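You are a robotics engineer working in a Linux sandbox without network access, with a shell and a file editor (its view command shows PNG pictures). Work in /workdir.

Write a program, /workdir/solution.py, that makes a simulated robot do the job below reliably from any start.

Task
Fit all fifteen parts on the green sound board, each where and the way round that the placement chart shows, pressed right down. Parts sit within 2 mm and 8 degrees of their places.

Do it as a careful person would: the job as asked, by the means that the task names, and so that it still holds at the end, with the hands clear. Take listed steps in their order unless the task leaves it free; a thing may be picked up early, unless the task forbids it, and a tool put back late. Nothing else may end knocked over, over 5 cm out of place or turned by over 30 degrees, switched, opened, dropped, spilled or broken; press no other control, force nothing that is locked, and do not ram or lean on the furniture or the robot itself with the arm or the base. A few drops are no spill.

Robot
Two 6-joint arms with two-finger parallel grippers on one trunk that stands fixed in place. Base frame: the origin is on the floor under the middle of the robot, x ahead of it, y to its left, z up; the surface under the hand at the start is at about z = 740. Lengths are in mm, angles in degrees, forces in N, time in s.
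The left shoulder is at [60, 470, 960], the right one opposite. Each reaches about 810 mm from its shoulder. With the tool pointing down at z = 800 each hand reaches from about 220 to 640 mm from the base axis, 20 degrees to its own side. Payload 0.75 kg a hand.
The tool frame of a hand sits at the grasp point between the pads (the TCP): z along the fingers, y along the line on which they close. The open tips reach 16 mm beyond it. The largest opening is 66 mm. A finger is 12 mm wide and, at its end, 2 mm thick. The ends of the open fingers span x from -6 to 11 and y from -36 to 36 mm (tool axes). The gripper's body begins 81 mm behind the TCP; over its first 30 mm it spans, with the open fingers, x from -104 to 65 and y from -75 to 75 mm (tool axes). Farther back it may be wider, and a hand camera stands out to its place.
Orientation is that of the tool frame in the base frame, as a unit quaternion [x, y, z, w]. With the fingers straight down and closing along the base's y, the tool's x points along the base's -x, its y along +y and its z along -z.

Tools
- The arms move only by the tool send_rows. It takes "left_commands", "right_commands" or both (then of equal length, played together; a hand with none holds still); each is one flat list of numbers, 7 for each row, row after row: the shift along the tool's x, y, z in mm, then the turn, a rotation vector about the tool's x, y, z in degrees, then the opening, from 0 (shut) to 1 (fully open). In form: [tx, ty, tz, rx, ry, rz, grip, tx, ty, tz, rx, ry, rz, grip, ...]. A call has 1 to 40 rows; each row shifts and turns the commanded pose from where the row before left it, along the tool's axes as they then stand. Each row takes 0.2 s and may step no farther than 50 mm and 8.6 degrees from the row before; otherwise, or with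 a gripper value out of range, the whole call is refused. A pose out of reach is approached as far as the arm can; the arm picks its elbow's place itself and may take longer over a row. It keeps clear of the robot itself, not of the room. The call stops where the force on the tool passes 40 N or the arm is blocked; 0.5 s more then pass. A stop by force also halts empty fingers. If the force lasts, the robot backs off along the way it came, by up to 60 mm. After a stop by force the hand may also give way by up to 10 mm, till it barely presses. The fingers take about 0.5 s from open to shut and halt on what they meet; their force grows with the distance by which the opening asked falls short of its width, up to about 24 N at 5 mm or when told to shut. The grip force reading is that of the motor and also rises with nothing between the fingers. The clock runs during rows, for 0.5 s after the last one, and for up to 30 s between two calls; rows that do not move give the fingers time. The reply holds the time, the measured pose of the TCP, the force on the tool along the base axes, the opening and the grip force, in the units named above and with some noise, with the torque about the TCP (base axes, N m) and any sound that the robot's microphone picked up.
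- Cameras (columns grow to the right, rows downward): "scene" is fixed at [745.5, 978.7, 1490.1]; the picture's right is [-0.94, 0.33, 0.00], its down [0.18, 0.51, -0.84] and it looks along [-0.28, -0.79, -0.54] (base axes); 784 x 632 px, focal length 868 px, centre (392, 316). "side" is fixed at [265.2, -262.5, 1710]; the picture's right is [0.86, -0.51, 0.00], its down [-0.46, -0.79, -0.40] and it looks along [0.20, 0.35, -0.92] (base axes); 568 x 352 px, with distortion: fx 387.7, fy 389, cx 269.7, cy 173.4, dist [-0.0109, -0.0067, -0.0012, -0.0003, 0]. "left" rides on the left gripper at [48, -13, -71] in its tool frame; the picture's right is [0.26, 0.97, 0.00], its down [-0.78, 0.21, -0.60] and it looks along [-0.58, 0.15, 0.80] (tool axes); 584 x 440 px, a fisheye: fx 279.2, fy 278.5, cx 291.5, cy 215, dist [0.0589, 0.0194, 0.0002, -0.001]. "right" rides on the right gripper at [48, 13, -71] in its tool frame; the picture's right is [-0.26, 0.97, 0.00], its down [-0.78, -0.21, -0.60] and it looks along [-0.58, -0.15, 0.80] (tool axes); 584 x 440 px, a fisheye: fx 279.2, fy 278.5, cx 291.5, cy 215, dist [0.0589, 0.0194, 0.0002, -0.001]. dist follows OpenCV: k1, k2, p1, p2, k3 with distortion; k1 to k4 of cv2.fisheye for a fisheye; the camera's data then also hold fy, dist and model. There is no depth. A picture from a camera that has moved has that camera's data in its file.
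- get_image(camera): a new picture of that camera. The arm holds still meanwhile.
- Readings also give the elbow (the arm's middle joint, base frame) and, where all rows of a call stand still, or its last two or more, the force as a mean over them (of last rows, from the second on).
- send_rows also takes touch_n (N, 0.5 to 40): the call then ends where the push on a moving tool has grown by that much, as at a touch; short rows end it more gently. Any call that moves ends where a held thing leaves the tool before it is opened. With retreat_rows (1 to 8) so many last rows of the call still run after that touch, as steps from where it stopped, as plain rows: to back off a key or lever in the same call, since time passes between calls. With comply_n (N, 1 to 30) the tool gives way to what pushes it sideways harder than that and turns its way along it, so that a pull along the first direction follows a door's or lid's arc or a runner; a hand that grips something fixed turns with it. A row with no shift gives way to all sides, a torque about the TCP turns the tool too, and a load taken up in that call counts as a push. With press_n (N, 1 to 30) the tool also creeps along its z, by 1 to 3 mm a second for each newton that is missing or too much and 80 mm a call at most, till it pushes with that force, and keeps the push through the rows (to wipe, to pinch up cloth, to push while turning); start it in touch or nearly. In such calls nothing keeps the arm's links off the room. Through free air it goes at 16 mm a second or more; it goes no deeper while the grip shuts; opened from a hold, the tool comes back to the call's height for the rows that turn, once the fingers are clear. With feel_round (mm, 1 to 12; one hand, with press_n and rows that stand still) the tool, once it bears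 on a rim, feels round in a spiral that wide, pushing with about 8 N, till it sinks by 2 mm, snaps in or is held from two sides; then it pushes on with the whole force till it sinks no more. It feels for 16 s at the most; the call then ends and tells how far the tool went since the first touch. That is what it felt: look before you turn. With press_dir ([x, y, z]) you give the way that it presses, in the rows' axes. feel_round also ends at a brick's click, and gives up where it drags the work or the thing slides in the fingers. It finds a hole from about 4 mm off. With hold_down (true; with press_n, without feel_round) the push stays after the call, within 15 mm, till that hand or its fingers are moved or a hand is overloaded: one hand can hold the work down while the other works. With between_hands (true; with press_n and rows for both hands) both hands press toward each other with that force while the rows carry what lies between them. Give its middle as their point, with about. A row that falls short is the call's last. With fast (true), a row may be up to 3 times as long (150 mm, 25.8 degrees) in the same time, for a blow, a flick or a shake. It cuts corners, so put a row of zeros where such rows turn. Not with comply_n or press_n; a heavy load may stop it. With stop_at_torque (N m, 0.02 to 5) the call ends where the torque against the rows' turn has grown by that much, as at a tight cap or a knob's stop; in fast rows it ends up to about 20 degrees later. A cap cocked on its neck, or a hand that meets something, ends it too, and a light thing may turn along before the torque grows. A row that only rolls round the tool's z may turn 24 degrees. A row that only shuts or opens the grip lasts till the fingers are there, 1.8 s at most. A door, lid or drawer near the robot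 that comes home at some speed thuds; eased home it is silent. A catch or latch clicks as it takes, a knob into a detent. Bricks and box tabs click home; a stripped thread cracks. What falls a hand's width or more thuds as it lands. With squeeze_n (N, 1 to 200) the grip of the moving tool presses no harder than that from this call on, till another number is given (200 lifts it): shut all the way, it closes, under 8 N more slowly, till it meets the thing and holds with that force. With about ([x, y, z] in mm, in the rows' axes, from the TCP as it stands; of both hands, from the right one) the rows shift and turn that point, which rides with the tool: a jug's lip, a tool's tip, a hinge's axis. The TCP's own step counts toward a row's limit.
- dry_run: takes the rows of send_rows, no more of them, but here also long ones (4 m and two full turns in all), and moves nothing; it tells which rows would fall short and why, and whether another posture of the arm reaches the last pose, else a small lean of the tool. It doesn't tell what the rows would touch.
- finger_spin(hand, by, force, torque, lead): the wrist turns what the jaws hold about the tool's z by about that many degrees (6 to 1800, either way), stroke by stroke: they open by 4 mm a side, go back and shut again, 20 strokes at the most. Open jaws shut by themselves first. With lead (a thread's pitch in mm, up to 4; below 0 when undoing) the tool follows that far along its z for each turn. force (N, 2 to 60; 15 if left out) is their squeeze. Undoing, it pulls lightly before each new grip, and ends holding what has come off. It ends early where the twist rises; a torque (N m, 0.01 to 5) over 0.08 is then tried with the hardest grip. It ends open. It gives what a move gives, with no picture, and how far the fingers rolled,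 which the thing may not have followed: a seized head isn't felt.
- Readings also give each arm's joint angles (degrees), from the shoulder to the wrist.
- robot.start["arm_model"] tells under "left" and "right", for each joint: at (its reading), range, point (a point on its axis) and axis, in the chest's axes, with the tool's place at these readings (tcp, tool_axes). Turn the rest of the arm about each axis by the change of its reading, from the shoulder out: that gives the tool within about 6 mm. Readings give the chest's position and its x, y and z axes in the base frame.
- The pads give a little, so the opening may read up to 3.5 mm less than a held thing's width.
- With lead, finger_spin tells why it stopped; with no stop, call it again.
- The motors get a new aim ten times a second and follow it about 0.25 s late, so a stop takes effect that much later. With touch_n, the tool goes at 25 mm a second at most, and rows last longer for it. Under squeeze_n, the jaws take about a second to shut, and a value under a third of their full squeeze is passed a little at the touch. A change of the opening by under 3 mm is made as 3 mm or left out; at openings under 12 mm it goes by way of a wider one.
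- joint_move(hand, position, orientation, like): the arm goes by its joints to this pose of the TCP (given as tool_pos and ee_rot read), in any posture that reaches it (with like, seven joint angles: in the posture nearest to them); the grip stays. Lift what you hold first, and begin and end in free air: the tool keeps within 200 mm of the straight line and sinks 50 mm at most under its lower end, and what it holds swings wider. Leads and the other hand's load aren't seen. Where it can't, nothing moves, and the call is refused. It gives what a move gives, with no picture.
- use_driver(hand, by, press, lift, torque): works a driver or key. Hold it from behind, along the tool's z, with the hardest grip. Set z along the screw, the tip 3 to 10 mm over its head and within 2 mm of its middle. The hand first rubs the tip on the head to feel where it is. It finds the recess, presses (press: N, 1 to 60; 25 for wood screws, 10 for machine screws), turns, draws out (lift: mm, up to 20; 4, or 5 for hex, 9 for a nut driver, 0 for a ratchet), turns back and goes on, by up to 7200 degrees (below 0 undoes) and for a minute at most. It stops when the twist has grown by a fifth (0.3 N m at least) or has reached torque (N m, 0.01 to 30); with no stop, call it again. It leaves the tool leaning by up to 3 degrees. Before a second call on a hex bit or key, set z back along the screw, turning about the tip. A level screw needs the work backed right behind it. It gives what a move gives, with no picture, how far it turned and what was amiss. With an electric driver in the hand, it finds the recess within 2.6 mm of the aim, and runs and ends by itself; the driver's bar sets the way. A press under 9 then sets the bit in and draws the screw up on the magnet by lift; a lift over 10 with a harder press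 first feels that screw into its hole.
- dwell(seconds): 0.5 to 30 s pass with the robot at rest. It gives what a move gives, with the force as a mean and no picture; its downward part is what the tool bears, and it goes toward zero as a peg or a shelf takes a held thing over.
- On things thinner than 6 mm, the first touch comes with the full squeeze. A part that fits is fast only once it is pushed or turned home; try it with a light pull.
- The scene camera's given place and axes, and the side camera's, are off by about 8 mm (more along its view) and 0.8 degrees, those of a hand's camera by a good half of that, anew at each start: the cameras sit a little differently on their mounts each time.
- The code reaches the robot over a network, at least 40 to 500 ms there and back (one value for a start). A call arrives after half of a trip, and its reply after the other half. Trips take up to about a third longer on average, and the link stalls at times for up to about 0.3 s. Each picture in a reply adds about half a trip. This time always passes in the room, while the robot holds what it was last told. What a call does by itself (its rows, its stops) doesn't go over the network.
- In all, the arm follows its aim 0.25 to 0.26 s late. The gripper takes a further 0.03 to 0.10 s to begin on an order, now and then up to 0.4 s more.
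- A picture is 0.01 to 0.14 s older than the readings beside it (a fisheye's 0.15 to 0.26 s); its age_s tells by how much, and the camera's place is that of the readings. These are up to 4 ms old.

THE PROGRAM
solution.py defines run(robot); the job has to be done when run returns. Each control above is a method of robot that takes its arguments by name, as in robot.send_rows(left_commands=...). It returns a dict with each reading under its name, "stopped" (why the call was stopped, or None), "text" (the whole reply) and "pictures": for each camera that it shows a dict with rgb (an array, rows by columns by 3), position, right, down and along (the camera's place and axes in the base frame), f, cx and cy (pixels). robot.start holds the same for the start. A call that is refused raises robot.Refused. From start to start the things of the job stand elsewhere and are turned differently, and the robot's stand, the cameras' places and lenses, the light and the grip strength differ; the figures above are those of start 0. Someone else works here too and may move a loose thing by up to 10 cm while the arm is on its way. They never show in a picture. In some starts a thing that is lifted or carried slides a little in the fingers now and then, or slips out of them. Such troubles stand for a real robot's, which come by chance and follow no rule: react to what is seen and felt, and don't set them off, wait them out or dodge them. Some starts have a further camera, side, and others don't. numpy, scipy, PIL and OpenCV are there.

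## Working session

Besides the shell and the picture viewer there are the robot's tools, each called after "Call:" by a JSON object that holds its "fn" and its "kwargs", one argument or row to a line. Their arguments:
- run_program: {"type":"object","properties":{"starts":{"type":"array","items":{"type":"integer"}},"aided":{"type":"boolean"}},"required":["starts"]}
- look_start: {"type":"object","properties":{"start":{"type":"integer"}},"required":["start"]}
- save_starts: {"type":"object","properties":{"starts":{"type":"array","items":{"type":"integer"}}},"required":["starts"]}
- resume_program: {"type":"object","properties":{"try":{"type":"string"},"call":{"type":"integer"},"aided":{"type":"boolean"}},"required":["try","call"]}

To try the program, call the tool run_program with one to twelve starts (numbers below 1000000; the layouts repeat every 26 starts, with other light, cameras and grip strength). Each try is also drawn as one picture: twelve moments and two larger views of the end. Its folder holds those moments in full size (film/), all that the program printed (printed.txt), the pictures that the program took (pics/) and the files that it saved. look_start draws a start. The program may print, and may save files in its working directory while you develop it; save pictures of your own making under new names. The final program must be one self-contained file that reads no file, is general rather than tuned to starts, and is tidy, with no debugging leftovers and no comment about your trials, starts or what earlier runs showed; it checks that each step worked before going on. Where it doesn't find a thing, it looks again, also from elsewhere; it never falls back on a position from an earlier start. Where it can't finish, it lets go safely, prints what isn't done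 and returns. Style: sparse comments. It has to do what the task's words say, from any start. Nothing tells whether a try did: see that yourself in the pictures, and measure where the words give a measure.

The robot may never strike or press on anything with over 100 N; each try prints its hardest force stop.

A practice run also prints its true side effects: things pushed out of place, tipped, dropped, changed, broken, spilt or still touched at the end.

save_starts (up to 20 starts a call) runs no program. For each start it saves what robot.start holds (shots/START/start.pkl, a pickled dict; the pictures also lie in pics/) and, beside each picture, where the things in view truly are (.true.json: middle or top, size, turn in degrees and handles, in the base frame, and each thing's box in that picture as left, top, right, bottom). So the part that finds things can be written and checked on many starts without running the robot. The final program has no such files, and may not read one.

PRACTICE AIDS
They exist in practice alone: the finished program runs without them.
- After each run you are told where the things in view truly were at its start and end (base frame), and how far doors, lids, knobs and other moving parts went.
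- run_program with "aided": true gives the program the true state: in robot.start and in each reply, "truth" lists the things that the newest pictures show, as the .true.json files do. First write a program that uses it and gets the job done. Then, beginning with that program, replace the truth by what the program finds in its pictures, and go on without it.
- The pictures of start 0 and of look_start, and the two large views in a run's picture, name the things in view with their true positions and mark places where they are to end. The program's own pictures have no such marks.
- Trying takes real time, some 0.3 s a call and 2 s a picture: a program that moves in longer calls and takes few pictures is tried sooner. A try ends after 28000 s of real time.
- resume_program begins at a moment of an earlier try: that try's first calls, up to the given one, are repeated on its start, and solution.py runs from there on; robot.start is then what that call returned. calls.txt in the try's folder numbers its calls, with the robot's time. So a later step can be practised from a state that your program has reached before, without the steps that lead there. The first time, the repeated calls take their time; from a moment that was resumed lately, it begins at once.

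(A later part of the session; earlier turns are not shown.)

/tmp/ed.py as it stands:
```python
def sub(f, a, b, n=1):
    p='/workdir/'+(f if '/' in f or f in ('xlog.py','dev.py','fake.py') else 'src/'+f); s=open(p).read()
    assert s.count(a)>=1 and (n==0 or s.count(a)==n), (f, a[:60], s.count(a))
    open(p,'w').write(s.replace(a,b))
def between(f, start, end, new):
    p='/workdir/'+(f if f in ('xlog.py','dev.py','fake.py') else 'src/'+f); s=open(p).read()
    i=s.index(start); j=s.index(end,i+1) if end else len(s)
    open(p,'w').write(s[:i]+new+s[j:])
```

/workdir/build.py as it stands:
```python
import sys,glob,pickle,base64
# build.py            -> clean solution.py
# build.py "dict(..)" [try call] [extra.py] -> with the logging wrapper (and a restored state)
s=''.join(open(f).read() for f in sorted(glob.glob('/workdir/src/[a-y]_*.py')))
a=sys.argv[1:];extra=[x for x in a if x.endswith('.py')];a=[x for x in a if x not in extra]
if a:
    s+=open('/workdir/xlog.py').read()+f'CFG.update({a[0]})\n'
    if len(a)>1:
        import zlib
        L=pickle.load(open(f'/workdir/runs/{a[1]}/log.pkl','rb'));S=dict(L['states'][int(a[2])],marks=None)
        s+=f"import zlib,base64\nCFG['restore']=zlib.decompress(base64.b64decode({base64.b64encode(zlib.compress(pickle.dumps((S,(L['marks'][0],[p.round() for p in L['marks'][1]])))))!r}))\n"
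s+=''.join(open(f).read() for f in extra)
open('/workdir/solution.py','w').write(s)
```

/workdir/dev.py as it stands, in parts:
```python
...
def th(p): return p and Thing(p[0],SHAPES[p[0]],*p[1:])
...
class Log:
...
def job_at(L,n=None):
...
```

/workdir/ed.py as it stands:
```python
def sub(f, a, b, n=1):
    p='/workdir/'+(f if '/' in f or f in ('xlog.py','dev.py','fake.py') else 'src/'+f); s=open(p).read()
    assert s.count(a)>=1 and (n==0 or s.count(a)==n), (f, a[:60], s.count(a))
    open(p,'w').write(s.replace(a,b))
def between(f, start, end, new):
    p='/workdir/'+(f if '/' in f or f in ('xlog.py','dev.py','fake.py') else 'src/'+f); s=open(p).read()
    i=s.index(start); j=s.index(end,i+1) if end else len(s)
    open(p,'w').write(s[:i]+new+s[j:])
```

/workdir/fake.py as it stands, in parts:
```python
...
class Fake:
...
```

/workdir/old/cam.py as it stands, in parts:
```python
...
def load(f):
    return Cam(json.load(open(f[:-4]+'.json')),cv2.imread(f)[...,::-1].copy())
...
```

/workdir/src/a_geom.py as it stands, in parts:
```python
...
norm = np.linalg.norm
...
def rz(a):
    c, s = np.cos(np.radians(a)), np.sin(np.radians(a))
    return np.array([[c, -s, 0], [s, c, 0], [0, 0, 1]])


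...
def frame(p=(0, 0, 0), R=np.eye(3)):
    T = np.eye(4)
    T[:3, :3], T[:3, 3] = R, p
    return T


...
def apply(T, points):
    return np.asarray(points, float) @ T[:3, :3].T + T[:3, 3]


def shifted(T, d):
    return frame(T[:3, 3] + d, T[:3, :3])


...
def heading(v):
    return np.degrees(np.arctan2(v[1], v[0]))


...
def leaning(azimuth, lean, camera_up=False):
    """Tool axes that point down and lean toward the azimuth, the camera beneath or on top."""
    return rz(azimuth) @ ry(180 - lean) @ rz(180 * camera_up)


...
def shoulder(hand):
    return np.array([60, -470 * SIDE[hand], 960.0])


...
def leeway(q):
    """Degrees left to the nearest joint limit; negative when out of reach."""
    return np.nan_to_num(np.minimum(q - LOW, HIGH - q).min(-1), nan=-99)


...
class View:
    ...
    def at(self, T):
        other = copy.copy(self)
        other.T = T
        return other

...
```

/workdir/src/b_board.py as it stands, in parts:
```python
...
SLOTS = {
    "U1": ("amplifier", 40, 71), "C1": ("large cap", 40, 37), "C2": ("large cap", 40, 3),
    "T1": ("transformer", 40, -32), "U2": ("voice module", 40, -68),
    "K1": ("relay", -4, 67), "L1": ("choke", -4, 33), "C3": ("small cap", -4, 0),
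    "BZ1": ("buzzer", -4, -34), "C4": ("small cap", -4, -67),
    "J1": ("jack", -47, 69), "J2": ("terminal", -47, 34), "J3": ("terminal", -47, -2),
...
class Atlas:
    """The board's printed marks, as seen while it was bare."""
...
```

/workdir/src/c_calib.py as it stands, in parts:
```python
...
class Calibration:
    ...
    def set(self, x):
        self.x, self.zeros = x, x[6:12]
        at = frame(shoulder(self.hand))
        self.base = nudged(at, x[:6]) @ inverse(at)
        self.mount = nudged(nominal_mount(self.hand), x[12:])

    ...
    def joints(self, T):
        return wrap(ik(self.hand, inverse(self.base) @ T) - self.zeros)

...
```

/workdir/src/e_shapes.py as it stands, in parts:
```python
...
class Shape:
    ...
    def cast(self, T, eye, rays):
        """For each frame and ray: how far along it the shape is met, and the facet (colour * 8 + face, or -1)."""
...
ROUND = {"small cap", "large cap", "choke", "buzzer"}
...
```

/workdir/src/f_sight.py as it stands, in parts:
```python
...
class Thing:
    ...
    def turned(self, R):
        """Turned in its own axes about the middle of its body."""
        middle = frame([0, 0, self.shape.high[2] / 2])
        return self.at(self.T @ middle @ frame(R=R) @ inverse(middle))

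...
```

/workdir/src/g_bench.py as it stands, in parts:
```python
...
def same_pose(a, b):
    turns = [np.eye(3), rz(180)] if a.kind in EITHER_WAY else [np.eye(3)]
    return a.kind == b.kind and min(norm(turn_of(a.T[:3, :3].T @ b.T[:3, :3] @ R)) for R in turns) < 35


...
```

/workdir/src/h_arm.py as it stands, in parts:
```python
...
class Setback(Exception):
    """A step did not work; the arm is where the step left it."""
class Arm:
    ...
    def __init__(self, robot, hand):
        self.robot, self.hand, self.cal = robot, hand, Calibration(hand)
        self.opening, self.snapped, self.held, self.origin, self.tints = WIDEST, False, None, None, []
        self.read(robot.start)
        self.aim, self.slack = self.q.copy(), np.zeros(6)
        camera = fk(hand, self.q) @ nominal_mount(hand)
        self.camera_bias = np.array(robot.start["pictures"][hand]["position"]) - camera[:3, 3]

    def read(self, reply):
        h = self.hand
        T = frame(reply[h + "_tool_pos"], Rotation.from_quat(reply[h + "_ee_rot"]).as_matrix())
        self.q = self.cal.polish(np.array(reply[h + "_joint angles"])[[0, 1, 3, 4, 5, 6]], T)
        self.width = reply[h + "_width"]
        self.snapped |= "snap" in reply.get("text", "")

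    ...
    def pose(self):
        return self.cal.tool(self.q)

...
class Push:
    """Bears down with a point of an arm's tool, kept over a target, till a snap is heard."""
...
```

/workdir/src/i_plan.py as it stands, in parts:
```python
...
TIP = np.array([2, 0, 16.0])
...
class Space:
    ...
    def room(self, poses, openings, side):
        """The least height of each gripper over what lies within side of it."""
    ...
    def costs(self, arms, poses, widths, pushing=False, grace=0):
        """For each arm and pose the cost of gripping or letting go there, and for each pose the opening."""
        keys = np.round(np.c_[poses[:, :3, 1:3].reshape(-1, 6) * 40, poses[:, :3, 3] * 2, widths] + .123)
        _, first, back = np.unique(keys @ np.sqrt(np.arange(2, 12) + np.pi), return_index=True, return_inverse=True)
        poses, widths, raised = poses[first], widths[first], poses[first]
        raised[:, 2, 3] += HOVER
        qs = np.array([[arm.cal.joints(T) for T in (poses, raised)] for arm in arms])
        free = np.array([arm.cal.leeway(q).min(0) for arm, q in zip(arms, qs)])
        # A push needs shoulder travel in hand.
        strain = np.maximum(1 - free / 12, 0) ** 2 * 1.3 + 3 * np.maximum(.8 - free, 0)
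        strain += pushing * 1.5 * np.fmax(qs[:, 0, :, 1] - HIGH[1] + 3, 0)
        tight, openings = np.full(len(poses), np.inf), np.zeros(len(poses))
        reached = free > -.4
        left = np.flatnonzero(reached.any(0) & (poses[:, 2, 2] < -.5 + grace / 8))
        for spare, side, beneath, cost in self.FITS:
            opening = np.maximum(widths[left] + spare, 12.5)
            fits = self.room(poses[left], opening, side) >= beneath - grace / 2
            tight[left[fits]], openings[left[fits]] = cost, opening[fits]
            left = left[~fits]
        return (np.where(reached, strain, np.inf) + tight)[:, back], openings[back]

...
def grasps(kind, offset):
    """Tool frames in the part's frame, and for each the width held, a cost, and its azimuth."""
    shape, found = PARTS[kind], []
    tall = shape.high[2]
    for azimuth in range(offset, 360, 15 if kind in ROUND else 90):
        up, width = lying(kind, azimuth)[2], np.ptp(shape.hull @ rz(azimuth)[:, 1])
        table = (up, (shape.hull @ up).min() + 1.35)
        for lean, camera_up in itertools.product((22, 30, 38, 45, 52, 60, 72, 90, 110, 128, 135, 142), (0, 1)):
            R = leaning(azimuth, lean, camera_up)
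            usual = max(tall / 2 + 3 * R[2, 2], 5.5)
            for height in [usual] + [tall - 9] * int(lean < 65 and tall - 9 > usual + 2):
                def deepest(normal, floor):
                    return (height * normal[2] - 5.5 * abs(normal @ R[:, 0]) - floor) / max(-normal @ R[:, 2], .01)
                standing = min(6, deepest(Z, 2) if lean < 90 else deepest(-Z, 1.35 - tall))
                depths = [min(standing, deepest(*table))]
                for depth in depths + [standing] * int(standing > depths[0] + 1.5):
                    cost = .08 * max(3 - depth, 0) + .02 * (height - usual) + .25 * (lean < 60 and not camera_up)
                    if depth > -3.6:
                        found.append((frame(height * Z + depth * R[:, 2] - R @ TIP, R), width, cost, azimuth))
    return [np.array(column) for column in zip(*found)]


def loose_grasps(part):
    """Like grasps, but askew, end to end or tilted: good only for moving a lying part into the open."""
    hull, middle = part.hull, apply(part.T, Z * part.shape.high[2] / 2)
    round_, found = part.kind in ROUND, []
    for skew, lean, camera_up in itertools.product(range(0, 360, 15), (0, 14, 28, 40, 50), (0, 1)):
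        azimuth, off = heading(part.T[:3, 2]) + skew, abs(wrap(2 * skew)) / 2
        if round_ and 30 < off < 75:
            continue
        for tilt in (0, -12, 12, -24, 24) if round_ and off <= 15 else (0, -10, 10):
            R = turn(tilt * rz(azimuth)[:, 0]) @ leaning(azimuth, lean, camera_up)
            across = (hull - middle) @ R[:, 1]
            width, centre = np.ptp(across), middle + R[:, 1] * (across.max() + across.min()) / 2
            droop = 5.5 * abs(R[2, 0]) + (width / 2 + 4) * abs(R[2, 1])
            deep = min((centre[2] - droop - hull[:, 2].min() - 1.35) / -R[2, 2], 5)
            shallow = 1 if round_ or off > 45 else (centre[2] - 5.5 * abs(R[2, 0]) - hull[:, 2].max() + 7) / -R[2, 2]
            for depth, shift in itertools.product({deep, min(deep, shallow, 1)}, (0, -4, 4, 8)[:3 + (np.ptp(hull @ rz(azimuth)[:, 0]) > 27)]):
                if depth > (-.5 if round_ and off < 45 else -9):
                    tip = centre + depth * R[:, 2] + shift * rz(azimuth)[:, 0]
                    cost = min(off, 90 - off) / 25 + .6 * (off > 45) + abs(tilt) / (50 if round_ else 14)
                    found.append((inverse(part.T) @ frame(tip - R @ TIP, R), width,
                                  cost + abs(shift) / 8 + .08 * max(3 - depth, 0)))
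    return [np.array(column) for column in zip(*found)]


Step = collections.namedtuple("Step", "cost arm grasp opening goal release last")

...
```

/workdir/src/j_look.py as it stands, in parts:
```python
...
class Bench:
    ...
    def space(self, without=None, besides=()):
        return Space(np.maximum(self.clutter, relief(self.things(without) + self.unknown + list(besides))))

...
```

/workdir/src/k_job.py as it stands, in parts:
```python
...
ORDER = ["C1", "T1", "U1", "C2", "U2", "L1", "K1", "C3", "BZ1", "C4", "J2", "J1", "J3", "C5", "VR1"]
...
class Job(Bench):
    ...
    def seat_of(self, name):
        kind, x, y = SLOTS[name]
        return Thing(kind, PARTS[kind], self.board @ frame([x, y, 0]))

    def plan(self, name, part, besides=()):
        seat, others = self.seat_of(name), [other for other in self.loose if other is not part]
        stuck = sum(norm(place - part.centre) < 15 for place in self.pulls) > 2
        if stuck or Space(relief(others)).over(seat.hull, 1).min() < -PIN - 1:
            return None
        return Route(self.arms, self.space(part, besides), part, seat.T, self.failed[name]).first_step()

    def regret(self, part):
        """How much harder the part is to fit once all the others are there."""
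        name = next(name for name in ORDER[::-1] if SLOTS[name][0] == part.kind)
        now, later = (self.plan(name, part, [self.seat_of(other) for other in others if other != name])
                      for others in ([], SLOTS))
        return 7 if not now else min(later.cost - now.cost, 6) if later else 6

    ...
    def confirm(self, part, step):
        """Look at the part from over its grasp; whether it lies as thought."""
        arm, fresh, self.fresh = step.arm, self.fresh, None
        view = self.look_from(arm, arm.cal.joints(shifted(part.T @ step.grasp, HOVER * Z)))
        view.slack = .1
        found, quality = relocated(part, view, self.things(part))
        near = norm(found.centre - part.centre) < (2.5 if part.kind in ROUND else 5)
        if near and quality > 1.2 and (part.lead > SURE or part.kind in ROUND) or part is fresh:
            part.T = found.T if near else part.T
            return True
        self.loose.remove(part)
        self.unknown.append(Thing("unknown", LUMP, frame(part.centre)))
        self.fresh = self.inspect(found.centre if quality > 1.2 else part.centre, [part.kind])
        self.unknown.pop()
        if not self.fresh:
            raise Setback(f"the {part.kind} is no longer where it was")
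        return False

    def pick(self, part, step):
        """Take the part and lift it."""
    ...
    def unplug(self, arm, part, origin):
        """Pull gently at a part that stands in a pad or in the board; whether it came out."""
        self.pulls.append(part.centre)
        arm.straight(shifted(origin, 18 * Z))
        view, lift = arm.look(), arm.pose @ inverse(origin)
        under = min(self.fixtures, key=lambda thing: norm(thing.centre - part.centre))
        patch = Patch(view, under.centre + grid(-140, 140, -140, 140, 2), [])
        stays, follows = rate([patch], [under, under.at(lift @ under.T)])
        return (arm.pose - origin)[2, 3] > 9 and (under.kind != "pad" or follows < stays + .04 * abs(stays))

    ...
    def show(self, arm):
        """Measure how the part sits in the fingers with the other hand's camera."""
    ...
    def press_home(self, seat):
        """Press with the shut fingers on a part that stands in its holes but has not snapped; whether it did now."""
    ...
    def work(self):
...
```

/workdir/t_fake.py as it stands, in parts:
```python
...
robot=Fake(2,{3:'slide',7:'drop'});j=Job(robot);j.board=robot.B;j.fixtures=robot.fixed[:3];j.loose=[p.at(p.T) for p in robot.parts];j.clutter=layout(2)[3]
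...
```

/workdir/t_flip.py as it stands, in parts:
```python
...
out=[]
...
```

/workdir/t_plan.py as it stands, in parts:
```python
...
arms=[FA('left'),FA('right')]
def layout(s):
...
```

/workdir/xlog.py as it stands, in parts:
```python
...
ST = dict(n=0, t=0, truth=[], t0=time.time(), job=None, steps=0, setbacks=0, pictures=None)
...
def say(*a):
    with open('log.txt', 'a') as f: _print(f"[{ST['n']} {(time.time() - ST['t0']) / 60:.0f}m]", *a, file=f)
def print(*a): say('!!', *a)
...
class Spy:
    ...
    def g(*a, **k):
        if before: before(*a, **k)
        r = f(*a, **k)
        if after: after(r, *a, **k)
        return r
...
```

```bash
cd /workdir && export OMP_NUM_THREADS=1 && grep -n "def inverse" -A6 src/a_geom.py && cat > /tmp/e2.py <<'EOF'
exec(open('/workdir/ed.py').read())
sub('i_plan.py','''                                  cost + abs(shift) / 8 + .08 * max(3 - depth, 0)))
    return [np.array(column) for column in zip(*found)]
''','''                                  cost + abs(shift) / 8 + .08 * max(3 - depth, 0)))
    frames, widths, fees = (np.array(column) for column in zip(*found))
    sound = opposed(part.shape, frames) | round_
    return frames[sound], widths[sound], fees[sound]
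''')
sub('i_plan.py','''def loose_grasps(part):''','''def opposed(shape, frames):
    """For each grasp, whether its pads have opposite faces between them, so that the part is not squeezed out."""
    pad = np.array(list(itertools.product((-2, 2, 6), [0], (8, 11, 14))))
    one, other = (shape.cast(np.linalg.inv(frames), eye, pad - eye)[1] for eye in (500 * Y, -500 * Y))
    return ((one >= 0) & (abs(one % 8 - other % 8) == 3)).sum(1) >= 3


def loose_grasps(part):''')
sub('i_plan.py','(0, 14, 28, 40, 50)','(0, 14, 28, 39, 45, 51)')
sub('i_plan.py','(22, 30, 38, 45, 52, 60, 72,','(22, 30, 38, 45, 51, 56, 61, 72,')
sub('i_plan.py','reached = free > -.4','reached = free > -.9')
EOF
python /tmp/e2.py && cat > /tmp/t.py <<'EOF'
exec(open('/workdir/dev.py').read())
for run in ('038_start33','038_start40','038_start30','038_start48','038_start50','038_start27','038_start41','038_start47'):
    L=Log(run)
    for e in L.E:
        if e['what']=='step' and not e['last'] and e['part'][0] not in ROUND:
            p=th(e['part']);g=e['grasp'];ok=opposed(p.shape,g[None])[0]
            if not ok or np.sort(abs(g[:3,1]))[-1]<.97: print(run,e['n'],p.kind,ok,g[:3,1],e['opening'])
L=Log('038_start33');j=job_at(L,1098)
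for p in j.loose:
    if p.kind=='film cap':
        st=j.plan('C5',p);print(p.centre,[norm((p.centre-apply(a.cal.base,shoulder(a.hand)))[:2]) for a in j.arms],st and (st.cost,st.grasp[:3,1],st.opening,st.arm.cal.joints(p.T@st.grasp)))
L=Log('038_start40');j=job_at(L,1883)
for p in j.loose:
    if p.kind=='transformer':
        st=j.plan('T1',p);print(p.centre-j.board[:3,3],st and (st.cost,st.last,st.grasp[:3,1],st.opening))
EOF
python /tmp/t.py
```

```text
51:def inverse(T):
52-    return frame(-T[:3, :3].T @ T[:3, 3], T[:3, :3].T)
53-
54-
55-def apply(T, points):
56-    return np.asarray(points, float) @ T[:3, :3].T + T[:3, 3]
57-
038_start33 1098 film cap False [ 0.17 -0.95 -0.25] 30.627974479563672
038_start33 1247 film cap False [ 0.17 -0.7  -0.7 ] 32.60923148361647
038_start40 638 amplifier True [ 0.26 -0.    0.97] 42.58644065622469
038_start40 896 relay False [-0.17 -0.49  0.85] 35.9355169250716
038_start40 1383 jack False [-1.  0.  0.] 23.35
038_start40 1789 volume False [-0. -1.  0.] 21.9
038_start30 976 jack False [-1.  0.  0.] 23.35
038_start30 1049 film cap False [-0.    0.87  0.5 ] 33.84597018371125
[646.85 -67.66 744.25] [np.float64(795.0282586799552), np.float64(710.7807937632565)] None
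[-144.43 -255.03   -5.6 ] None
```

```bash
cd /workdir && export OMP_NUM_THREADS=1 && cat > /tmp/e2.py <<'EOF'
exec(open('/workdir/ed.py').read())
sub('i_plan.py','''    sound = opposed(part.shape, frames) | round_
    return frames[sound], widths[sound], fees[sound]
''','''    return frames, widths, fees + 2.5 * ~(opposed(part.shape, frames) | round_)
''')
EOF
python /tmp/e2.py; cat > /tmp/t.py <<'EOF'
exec(open('/workdir/dev.py').read())
L=Log('038_start33');n0=min(L.L['states']);j=job_at(L,n0)
print(j.order)
for p in j.loose:
    st=j.plan(next(n for n in ORDER if SLOTS[n][0]==p.kind),p);print(p.kind,(p.centre-j.board[:3,3]).round(),st and round(st.cost,1),round(j.regret(p),1))
L=Log('038_start40');j=job_at(L,1883);print(j.board[:3,3],[apply(a.cal.base,shoulder(a.hand)) for a in j.arms],list(j.seated),[(t.centre-j.board[:3,3]).round() for t in j.unknown])
seat=j.seat_of('T1');fr,w,fee,az=grasps('transformer',0)
for seats in (seat.T,seat.T@frame(R=rz(180))):
  for a in j.arms:
    T=frame(2*Z)@seats@fr;q=a.cal.joints(T);lee=a.cal.leeway(q);k=np.argsort(-lee)[:3]
    for i in k:
        if lee[i]>-9: print(a.hand,q[i],lee[i],'lean',np.degrees(np.arccos(-T[i,2,2])).round(),az[i],j.space().room(T[i:i+1],w[i]+3.5,1))
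EOF
python /tmp/t.py; grep -E "T1|survey" runs/038_start40/log.txt | cut -c1-150
```

```text
['T1', 'L1', 'C1', 'U1', 'C2', 'U2', 'K1', 'C3', 'BZ1', 'C4', 'J2', 'J1', 'J3', 'C5', 'VR1']
voice module [ 104. -200.    8.] 0.0 0.2
amplifier [  40. -285.   -7.] 4.5 0.5
transformer [-173.  120.   -6.] 0.5 2.6
relay [101. 298.  -6.] 3.1 0.3
large cap [-127. -138.   -5.] 0.1 0.0
film cap [127.  54. -10.] 7.3 0.7
large cap [-116. -281.   -5.] 0.7 0.0
terminal [ 15. 116.  -5.] 6.9 0.0
volume [-117.   63.   -7.] 2.1 0.0
small cap [-132.  -43.   -7.] 0.2 0.0
terminal [-221.  129.   -8.] 4.8 0.0
choke [-168.   30.   -6.] 2.2 0.9
small cap [-140.  263.   -7.] 2.2 0.0
buzzer [-118.   21.   -4.] 0.1 0.0
jack [ 130. -138.   -9.] 5.4 0.0
[578.56 -10.11 754.  ] [array([ 59.89, 470.31, 959.9 ]), array([  60.05, -470.52,  963.95])] ['C1', 'C2', 'L1', 'U1', 'U2', 'K1', 'C3', 'C4', 'J2', 'J1', 'C5'] [array([ 51., -74.,  10.]), array([-241.,  226.,   -4.]), array([-257.,  208.,   -4.])]
right [ 47.15  68.98  46.31 -66.54  44.51  92.83] 0.018863750048211614 lean 56.0 0 [-5.5]
right [ 47.31  69.    46.98 -67.25  44.38 -86.14] 0.0011018002639957558 lean 56.0 0 [-12.6]
right [ 47.04  69.04  45.83 -66.11  44.59  92.19] -0.04402182314680658 lean 56.0 0 [-3.84]
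right [ 47.15  68.98  46.31 -66.54  44.51  92.83] 0.018863750048211614 lean 56.0 180 [-5.5]
right [ 47.31  69.    46.98 -67.25  44.38 -86.14] 0.001101800263967334 lean 56.0 180 [-12.6]
right [ 47.04  69.04  45.83 -66.11  44.59  92.19] -0.044021823146835004 lean 56.0 180 [-3.84]
[149 15m] survey {'voice module': 1} 3 [[-289.0, -230.0]]
[173 17m] survey {} 3 [[-339.0, -494.0], [-319.0, -396.0], [-321.0, -504.0], [-343.0, -450.0]]
[638 39m] survey {'buzzer': 1} 3 []
[1709 86m] survey {'buzzer': 1, 'terminal': 1} 3 [[51.0, -74.0], [-241.0, 226.0], [-257.0, 208.0]]
[1961 99m] survey {'buzzer': 1, 'terminal': 1} 3 [[-41.0, -36.0], [-345.0, 410.0]]
[1993 102m] survey {'buzzer': 1, 'terminal': 1} 3 [[-41.0, -34.0], [-359.0, 406.0], [-337.0, 412.0]]
[2004 103m] !! Not fitted: T1 (transformer), BZ1 (buzzer), J3 (terminal)
```

```bash
cd /workdir && export OMP_NUM_THREADS=1 && cat > /tmp/t.py <<'EOF'
exec(open('/workdir/dev.py').read())
L=Log('038_start33');n0=min(L.L['states']);j=job_at(L,n0)
p=[p for p in j.loose if p.kind=='film cap'][0];sp=j.space(p);a=j.arms[1]
print(p.centre,j.board[:3,3],[(t.centre).round() for t in j.unknown])
for az in range(-15,100,15):
  row=[]
  for lean in (30,35,40,45,50,55,60,65):
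    best=None
    for up in (0,1):
      R=leaning(heading(p.T[:3,2])+90+az,lean,up);mid=apply(p.T,Z*8);tip=np.r_[mid[:2],740+1.35+5.5*abs(R[2,0])]-3*rz(az)[:,0]
      T=frame(tip-R@TIP,R);q=a.cal.joints(T);r=(round(float(a.cal.leeway(q)),1),round(float(sp.room(T[None],30,1)[0]),1))
      if best is None or min(r)>min(best): best=r
    row.append(best)
  print(round(heading(p.T[:3,2])+90+az),row)
st=j.plan('C5',p);T=p.T@st.grasp;print(st.cost,heading(T[:3,2]),np.degrees(np.arccos(-T[2,2])),T[2,1],a.cal.joints(T),opposed(p.shape,st.grasp[None]))
EOF
python /tmp/t.py; sed -n 78,135p src/a_geom.py
```

```text
[646.85 -67.66 744.25] [ 520.19 -121.92  754.  ] []
-22 [(-99.0, 0.4), (-99.0, 0.3), (-99.0, 0.3), (-99.0, 0.3), (-99.0, -8.1), (-99.0, -17.3), (-99.0, -26.4), (-99.0, -32.6)]
-7 [(-99.0, 0.4), (-99.0, 0.3), (-99.0, 0.3), (-10.4, 0.3), (-7.1, -8.1), (-6.1, -17.3), (-6.2, -26.4), (-7.1, -35.6)]
8 [(-99.0, 0.4), (-3.8, 0.3), (0.1, 0.3), (1.8, 0.3), (2.9, -5.1), (3.2, -14.3), (2.8, -23.4), (1.9, -32.6)]
23 [(-4.2, 0.4), (0.6, 0.3), (3.9, 0.3), (5.9, 0.3), (6.8, -5.1), (5.1, -14.3), (6.7, -23.4), (5.7, -32.6)]
38 [(-3.1, 0.4), (1.4, 0.3), (4.6, 0.3), (6.5, 0.3), (1.2, -5.1), (-1.6, -14.3), (-6.1, -23.4), (-15.5, -32.6)]
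53 [(-8.5, 0.4), (-0.8, 0.3), (1.9, 0.3), (4.0, 0.3), (5.1, -5.1), (5.3, -14.3), (4.9, -23.4), (4.0, -32.6)]
68 [(-99.0, 0.4), (-99.0, 0.3), (-5.6, 0.3), (-3.1, 0.3), (-1.5, -5.1), (-1.1, -14.3), (-1.4, -23.4), (-2.3, -32.6)]
83 [(-99.0, -30.0), (-99.0, -36.7), (-99.0, -38.4), (-99.0, -44.6), (-99.0, -51.1), (-99.0, -58.6), (-99.0, -66.8), (-99.0, -71.8)]
7.318279605269158 53.28596394187302 45.00000000000003 3.201757829725593e-17 [ 28.84  65.31  50.74  41.63  26.32 -54.46] [False]


def leaning(azimuth, lean, camera_up=False):
    """Tool axes that point down and lean toward the azimuth, the camera beneath or on top."""
    return rz(azimuth) @ ry(180 - lean) @ rz(180 * camera_up)


# ---------------------------------------------------------------- kinematics

UPPER_ARM = np.array([59.55, 0, 300])
FOREARM, HAND = 300.0, 199.7
LOW = np.array([-18, -100, 26, -150, 6, -173.0])
HIGH = np.array([170, 69, 150, 150, 120, 173.0])


def shoulder(hand):
    return np.array([60, -470 * SIDE[hand], 960.0])


def chain(hand, q):
    """Tool frame, and a point and the axis of each joint."""
    s = SIDE[hand]
    R1 = rz(s * q[0])
    R2 = R1 @ ry(q[1])
    R3 = R1 @ ry(q[1] + q[2])
    R4 = R3 @ rz(s * q[3])
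    R5 = R4 @ ry(q[4])
    base = shoulder(hand)
    elbow = base + R2 @ UPPER_ARM
    wrist = elbow + R3[:, 2] * FOREARM
    T = frame(wrist + R5[:, 2] * HAND, R5 @ rz(s * q[5]))
    points = np.array([base, base, elbow, wrist, wrist, wrist])
    axes = np.array([s * Z, R1[:, 1], R1[:, 1], s * R3[:, 2], R4[:, 1], s * R5[:, 2]])
    return T, points, axes


def fk(hand, q):
    return chain(hand, q)[0]


def ik(hand, T):
    """Joint angles for one frame or a stack of them, elbow up and wrist bent down; NaN when too far."""
    s = SIDE[hand]
    w = T[..., :3, 3] - T[..., :3, 2] * HAND - shoulder(hand)
    upper, offset = norm(UPPER_ARM), np.arctan2(UPPER_ARM[0], UPPER_ARM[2])
    c = ((w * w).sum(-1) - upper ** 2 - FOREARM ** 2) / (2 * upper * FOREARM)
    bend = np.arccos(np.clip(c, -1, 1))
    q1, q3 = np.arctan2(w[..., 1], w[..., 0]), bend + offset
    q2 = np.arctan2(np.hypot(w[..., 0], w[..., 1]), w[..., 2]) - offset
    q2 = q2 - np.arctan2(FOREARM * np.sin(bend), upper + FOREARM * np.cos(bend))
    forearm = Rotation.from_euler("ZY", np.stack([q1, q2 + q3], -1)).as_matrix()
    M = forearm.swapaxes(-1, -2) @ T[..., :3, :3]
    q = [s * q1, q2, q3, s * np.arctan2(M[..., 1, 2], M[..., 0, 2]), np.arccos(np.clip(M[..., 2, 2], -1, 1)),
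         s * np.arctan2(M[..., 2, 1], -M[..., 2, 0])]
    return np.where((abs(c) < 1)[..., None], np.degrees(np.stack(q, -1)), np.nan)


def leeway(q):
```

```bash
cd /workdir && export OMP_NUM_THREADS=1 && cat > /tmp/t.py <<'EOF'
exec(open('/workdir/dev.py').read())
L=Log('038_start33');n0=min(L.L['states']);j=job_at(L,n0)
p=[p for p in j.loose if p.kind=='film cap'][0];sp=j.space(p);a=j.arms[1]
fr,w,fee=loose_grasps(p);T=p.T@fr;c,o=sp.costs(j.arms,T,w);op=opposed(p.shape,fr)
az=np.array([heading(t[:3,2]) for t in T]);lean=np.degrees(np.arccos(-T[:,2,2]));lee=a.cal.leeway(a.cal.joints(T))
for i in np.argsort(c[1]+fee)[:6]: print(round(az[i]),round(lean[i]),T[i,2,1].round(2),c[1,i].round(1),fee[i].round(1),op[i],w[i].round(),lee[i].round(1))
print()
for i in np.flatnonzero((abs(az-8)<3)&(abs(lean-45)<2)&(abs(T[:,2,1])<.01)): print(round(az[i]),round(lean[i]),T[i,2,0].round(2),apply(T[i],TIP)-p.centre,c[1,i].round(1),fee[i].round(1),op[i],w[i].round(),lee[i].round(1),sp.room(T[i:i+1],w[i]+3.5,1))
EOF
python /tmp/t.py
```

```text
53 45 0.0 0.6 4.1 False 27.0 3.7
53 45 0.0 0.6 4.1 False 27.0 3.7
38 45 0.0 0.3 4.7 False 29.0 6.1
38 45 0.0 0.3 4.7 False 29.0 6.2
53 39 0.0 1.0 4.0 False 27.0 1.4
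53 39 0.0 1.0 4.0 False 27.0 1.5

8 45 -0.71 [-1.85 -0.44  0.99] 1.5 4.1 False 27.0 0.7 [0.35]
8 45 -0.71 [-5.81 -1.01  0.99] 1.0 4.6 False 27.0 1.7 [0.35]
8 45 -0.71 [2.11 0.14 0.99] 5.1 2.1 True 27.0 -0.4 [0.35]
8 45 0.71 [-1.85 -0.44  0.99] inf 4.1 False 27.0 1.0 [-11.64]
8 45 0.71 [-5.81 -1.01  0.99] inf 4.6 False 27.0 2.0 [-11.64]
8 45 0.71 [2.11 0.14 0.99] inf 2.1 True 27.0 -0.0 [-11.64]
```

```bash
cd /workdir && export OMP_NUM_THREADS=1 && cat > /tmp/e2.py <<'EOF'
exec(open('/workdir/ed.py').read())
sub('i_plan.py','itertools.product((-2, 2, 6), [0], (8, 11, 14))','itertools.product((-3, -.5, 2, 4.5, 7), [0], (9, 12.5, 15.5))')
sub('i_plan.py','== 3)).sum(1) >= 3','== 3)).sum(1) >= 2')
EOF
python /tmp/e2.py; python /tmp/t.py | head -6; cat > /tmp/t2.py <<'EOF'
exec(open('/workdir/dev.py').read())
for run in ('038_start33','038_start40','038_start30','038_start48','038_start50','038_start27','038_start41','038_start47'):
    L=Log(run)
    for e in L.E:
        if e['what']=='step' and not e['last'] and e['part'][0] not in ROUND:
            p=th(e['part']);g=e['grasp'];ok=opposed(p.shape,g[None])[0]
            if not ok or np.sort(abs(g[:3,1]))[-1]<.97: print(run,e['n'],p.kind,ok,g[:3,1],round(e['opening']))
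L=Log('038_start33');n0=min(L.L['states']);j=job_at(L,n0)
p=[p for p in j.loose if p.kind=='film cap'][0];print(j.plan('C5',p).cost,j.regret(p))
EOF
python /tmp/t2.py; (time python t_plan.py 4 7 12 14 5) 2>&1 | cut -c1-330
```

```text
53 45 0.0 0.6 1.6 True 27.0 3.7
53 45 0.0 0.6 1.6 True 27.0 3.7
53 39 0.0 1.0 1.5 True 27.0 1.4
53 39 0.0 1.0 1.5 True 27.0 1.5
23 45 0.0 0.4 2.2 True 29.0 5.2
53 39 0.0 1.2 1.5 True 27.0 0.8
038_start33 1098 film cap False [ 0.17 -0.95 -0.25] 31
038_start33 1247 film cap False [ 0.17 -0.7  -0.7 ] 33
038_start40 638 amplifier True [ 0.26 -0.    0.97] 43
038_start40 896 relay True [-0.17 -0.49  0.85] 36
038_start30 1049 film cap True [-0.    0.87  0.5 ] 34
4.818279605269158 0.6553688340580592
4 ok  28 21+22s J2:9.7R(67)rlr J3:6.6rrlr T1 L1 BZ1 C1 U1:4.6rlr C2 U2 K1 C3 C4:3.7Rr J1 C5:4.2Rr VR1
7 ok  28 26+24s C5:5.3Rr T1 L1 C1 U1:5.5rlr C2 U2 K1:3.1Lr C3 BZ1 C4 J2:4.9rlr J1:3.7Rr J3:7.3lrlr VR1
12 ok  32 32+40s U1:11.3L(67)lrl BZ1:2.2l[65,2.2] T1:1.6r[60,1.6] C1:4.2rlr C2:7.1Lrrr U2 L1 K1 C3 C4 J2:4.5lrl J1 J3:7.5Lllr C5 VR1
14 ok  36 35+67s T1:1.7r[66,1.7] L1:3.4Rl C1:4.4lrl C2:10.5rllr[65,1.5] U1:5.3rll[65,1.1] U2 K1:5.6Ll C3:6.3lllr BZ1 C4 J2:4.7lrl J1:7.8Rrrl J3:5.1llr C5 VR1
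5 LEFT (['U1'], [('amplifier', [-186.0, -95.0, -7.0])]) 28 37+84s J1 C5 L1:3.9Rr K1:8.2r[69,8.2] BZ1 T1 C1:4.2llr C2:4.5rrr U2 C3 C4 J2:4.6llr J3:4.7lrr VR1:3.7Rr

real	6m30.437s
user	6m27.180s
sys	0m3.009s
```

```bash
cd /workdir && export OMP_NUM_THREADS=1 && cat > /tmp/e3.py <<'EOF'
exec(open('/workdir/ed.py').read())
sub('k_job.py','''            raise Setback(f"the {part.kind} is no longer where it was")
''','''            raise Setback(f"the {part.kind} is no longer where it was")
        if self.fresh.lead < part.lead and norm((self.fresh.centre - part.centre)[:2]) < 3 and not same_pose(self.fresh, part):
            self.fresh.T, self.fresh.lead = part.T, part.lead
''')
sub('k_job.py','shifted(origin, 18 * Z)','shifted(origin, 22 * Z)')
EOF
python /tmp/e3.py; cat > x13.py <<'EOF'

_ins, _bear2, _seat_of, _check, _lay = Job.insert, Push.bear, Job.seat_of, Job.check_board, Job.lay_aside
def seed(s): return int(abs(s.arms[0].robot.start['pictures']['scene']['position'][0]) * 10)
def insert(s, arm, name):
    rng = np.random.default_rng([seed(s), list(SLOTS).index(name)]); first = name not in ST.setdefault('tried', set()); ST['tried'].add(name)
    u, limit = rng.random(), rng.uniform(2.4, 4.4); ST['limit'] = 99
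    if first and u < (.3 if name[0] in 'JBV' else .08): ST['limit'] = limit; say('FORCED partial', name, round(limit, 1))
    elif first and u > .975: say('FORCED put back'); ST['nolay'] = 1; s.show(arm); raise Setback('forced')
    return _ins(s, arm, name)
def lay_aside(s, arm, name):
    if ST.pop('nolay', 0): raise Setback('forced no place')
    return _lay(s, arm, name)
def seat_of(s, name):
    seat = _seat_of(s, name)
    return seat.turned(rz(180)) if name == 'J1' and seed(s) % 4 == 0 and not ST.get('checked') else seat
def check_board(s):
    if not ST.get('checked') and seed(s) % 4 == 0 and 'J1' in s.seated: say('FORCED jack flip'); s.seated['J1'] = _seat_of(s, 'J1')
    ST['checked'] = 1
    return _check(s)
Job.insert, Job.seat_of, Job.check_board, Job.lay_aside = insert, seat_of, check_board, lay_aside
Push.bear = lambda p, t: False if p.arm.held and p.depth > ST.get('limit', 99) else _bear2(p, t)
EOF
cat t_fake.py | cut -c1-200 | head -30
```

```text
import sys;sys.argv=['x'];__name__='x';exec(open('/workdir/fake.py').read())
robot=Fake(2,{3:'slide',7:'drop'});j=Job(robot);j.board=robot.B;j.fixtures=robot.fixed[:3];j.loose=[p.at(p.T) for p in robot.parts];j.clutter=layout(2)[3]
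j.atlas=Atlas.__new__(Atlas);j.atlas.marks,j.atlas.patterns=pickle.load(open('/workdir/runs/024_start2/log.pkl','rb'))['marks']
j.find_board=lambda:0;j.regret=lambda n:0;sv=j.survey;j.surveys=2;j.order=['U2','C1','T1']
ap=j.approach;seen=set()
def approach(arm,seat):
    if seat.kind not in seen: seen.add(seat.kind);raise Setback('test')
    return ap(arm,seat)
j.approach=approach
j.work();print(j.seated.keys())
```

```bash
cd /workdir && export OMP_NUM_THREADS=1 && cat > /tmp/tf.py <<'EOF'
import sys;sys.argv=['x'];__name__='x';exec(open('/workdir/fake.py').read())
robot=Fake(2,{});j=Job(robot);j.board=robot.B;j.fixtures=robot.fixed[:3];j.loose=[p.at(p.T) for p in robot.parts];j.clutter=layout(2)[3]
for p in j.loose: p.lead=2000
j.atlas=Atlas.__new__(Atlas);j.atlas.marks,j.atlas.patterns=pickle.load(open('/workdir/runs/024_start2/log.pkl','rb'))['marks']
j.find_board=lambda:0;j.regret=lambda n:0;sv=j.survey;j.surveys=2;j.order=['U2','C1']
ap=j.approach;seen=set()
def approach(arm,seat):
    if seat.kind not in seen: seen.add(seat.kind);raise Setback('test')
    return ap(arm,seat)
j.approach=approach
def la(arm,name): raise Setback('nolay')
j.lay_aside=la
j.work();print(j.seated.keys())
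for n in ('J2','VR1','BZ1','J1','T1','U1'):
    try: print(n,j.press_home(j.seat_of(n)))
    except Setback as s: print(n,s,j.arms[0].pose[:3,2],j.arms[1].pose[:3,2])
EOF
time timeout 400 python /tmp/tf.py 2>&1 | tail -25 | cut -c1-200
```

```text
   [fake] snap voice module [ 38.5 -68.9   2.9] 0 1.8
carry_out ('U2', 'right', np.float64(0.3), True) 9s sim 155 calls 61 pics 18
carry_out ('C1', 'left', np.float64(4.0), False) 1s sim 195 calls 82 pics 19
carry_out ('C1', 'right', np.float64(2.0), False) 1s sim 241 calls 103 pics 20
test: laying it aside
nolay
survey ({}, 2) 12s sim 336 calls 138 pics 32
   [fake] snap large cap [39.6 37.2  2.1] 0 0.5
carry_out ('C1', 'left', np.float64(0.3), True) 8s sim 398 calls 165 pics 37
survey ({}, 0) 10s sim 431 calls 175 pics 45
survey ({}, 6) 8s sim 468 calls 185 pics 53
check_board True 6s sim 490 calls 190 pics 57
dict_keys(['U2', 'C1'])
inspect (array([475.,  14., 759.]), None) 2s sim 501 calls 193 pics 60
J2 the terminal did not snap in [-0.01 -0.33 -0.94] [ 0.09  0.   -1.  ]
inspect (array([480., -88., 761.]), None) 2s sim 546 calls 212 pics 63
VR1 the volume did not snap in [ 0.09  0.   -1.  ] [-0. -0. -1.]
inspect (array([518., -54., 757.]), None) 2s sim 590 calls 230 pics 66
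BZ1 the buzzer did not snap in [ 0.09 -0.   -1.  ] [ 0.32  0.08 -0.94]
inspect (array([475.,  49., 757.]), None) 2s sim 635 calls 248 pics 69
J1 the jack did not snap in [ 0.17  0.01 -0.99] [ 0.09  0.   -1.  ]
inspect (array([562., -52., 760.]), None) 2s sim 677 calls 266 pics 72
T1 the transformer did not snap in [ 0.09  0.   -1.  ] [ 0.47  0.12 -0.87]
inspect (array([562.,  51., 764.]), None) 2s sim 716 calls 285 pics 75
U1 the amplifier did not snap in [ 0.24 -0.43 -0.87] [ 0.09 -0.   -1.  ]
real	1m57.025s
user	1m55.222s
sys	0m2.338s
```

```bash
cd /workdir && python build.py "dict(steps=70,setbacks=14,verbose=1,minutes=100)" x13.py && python -c "import ast;ast.parse(open('solution.py').read())"
```

```text
(no output)
```

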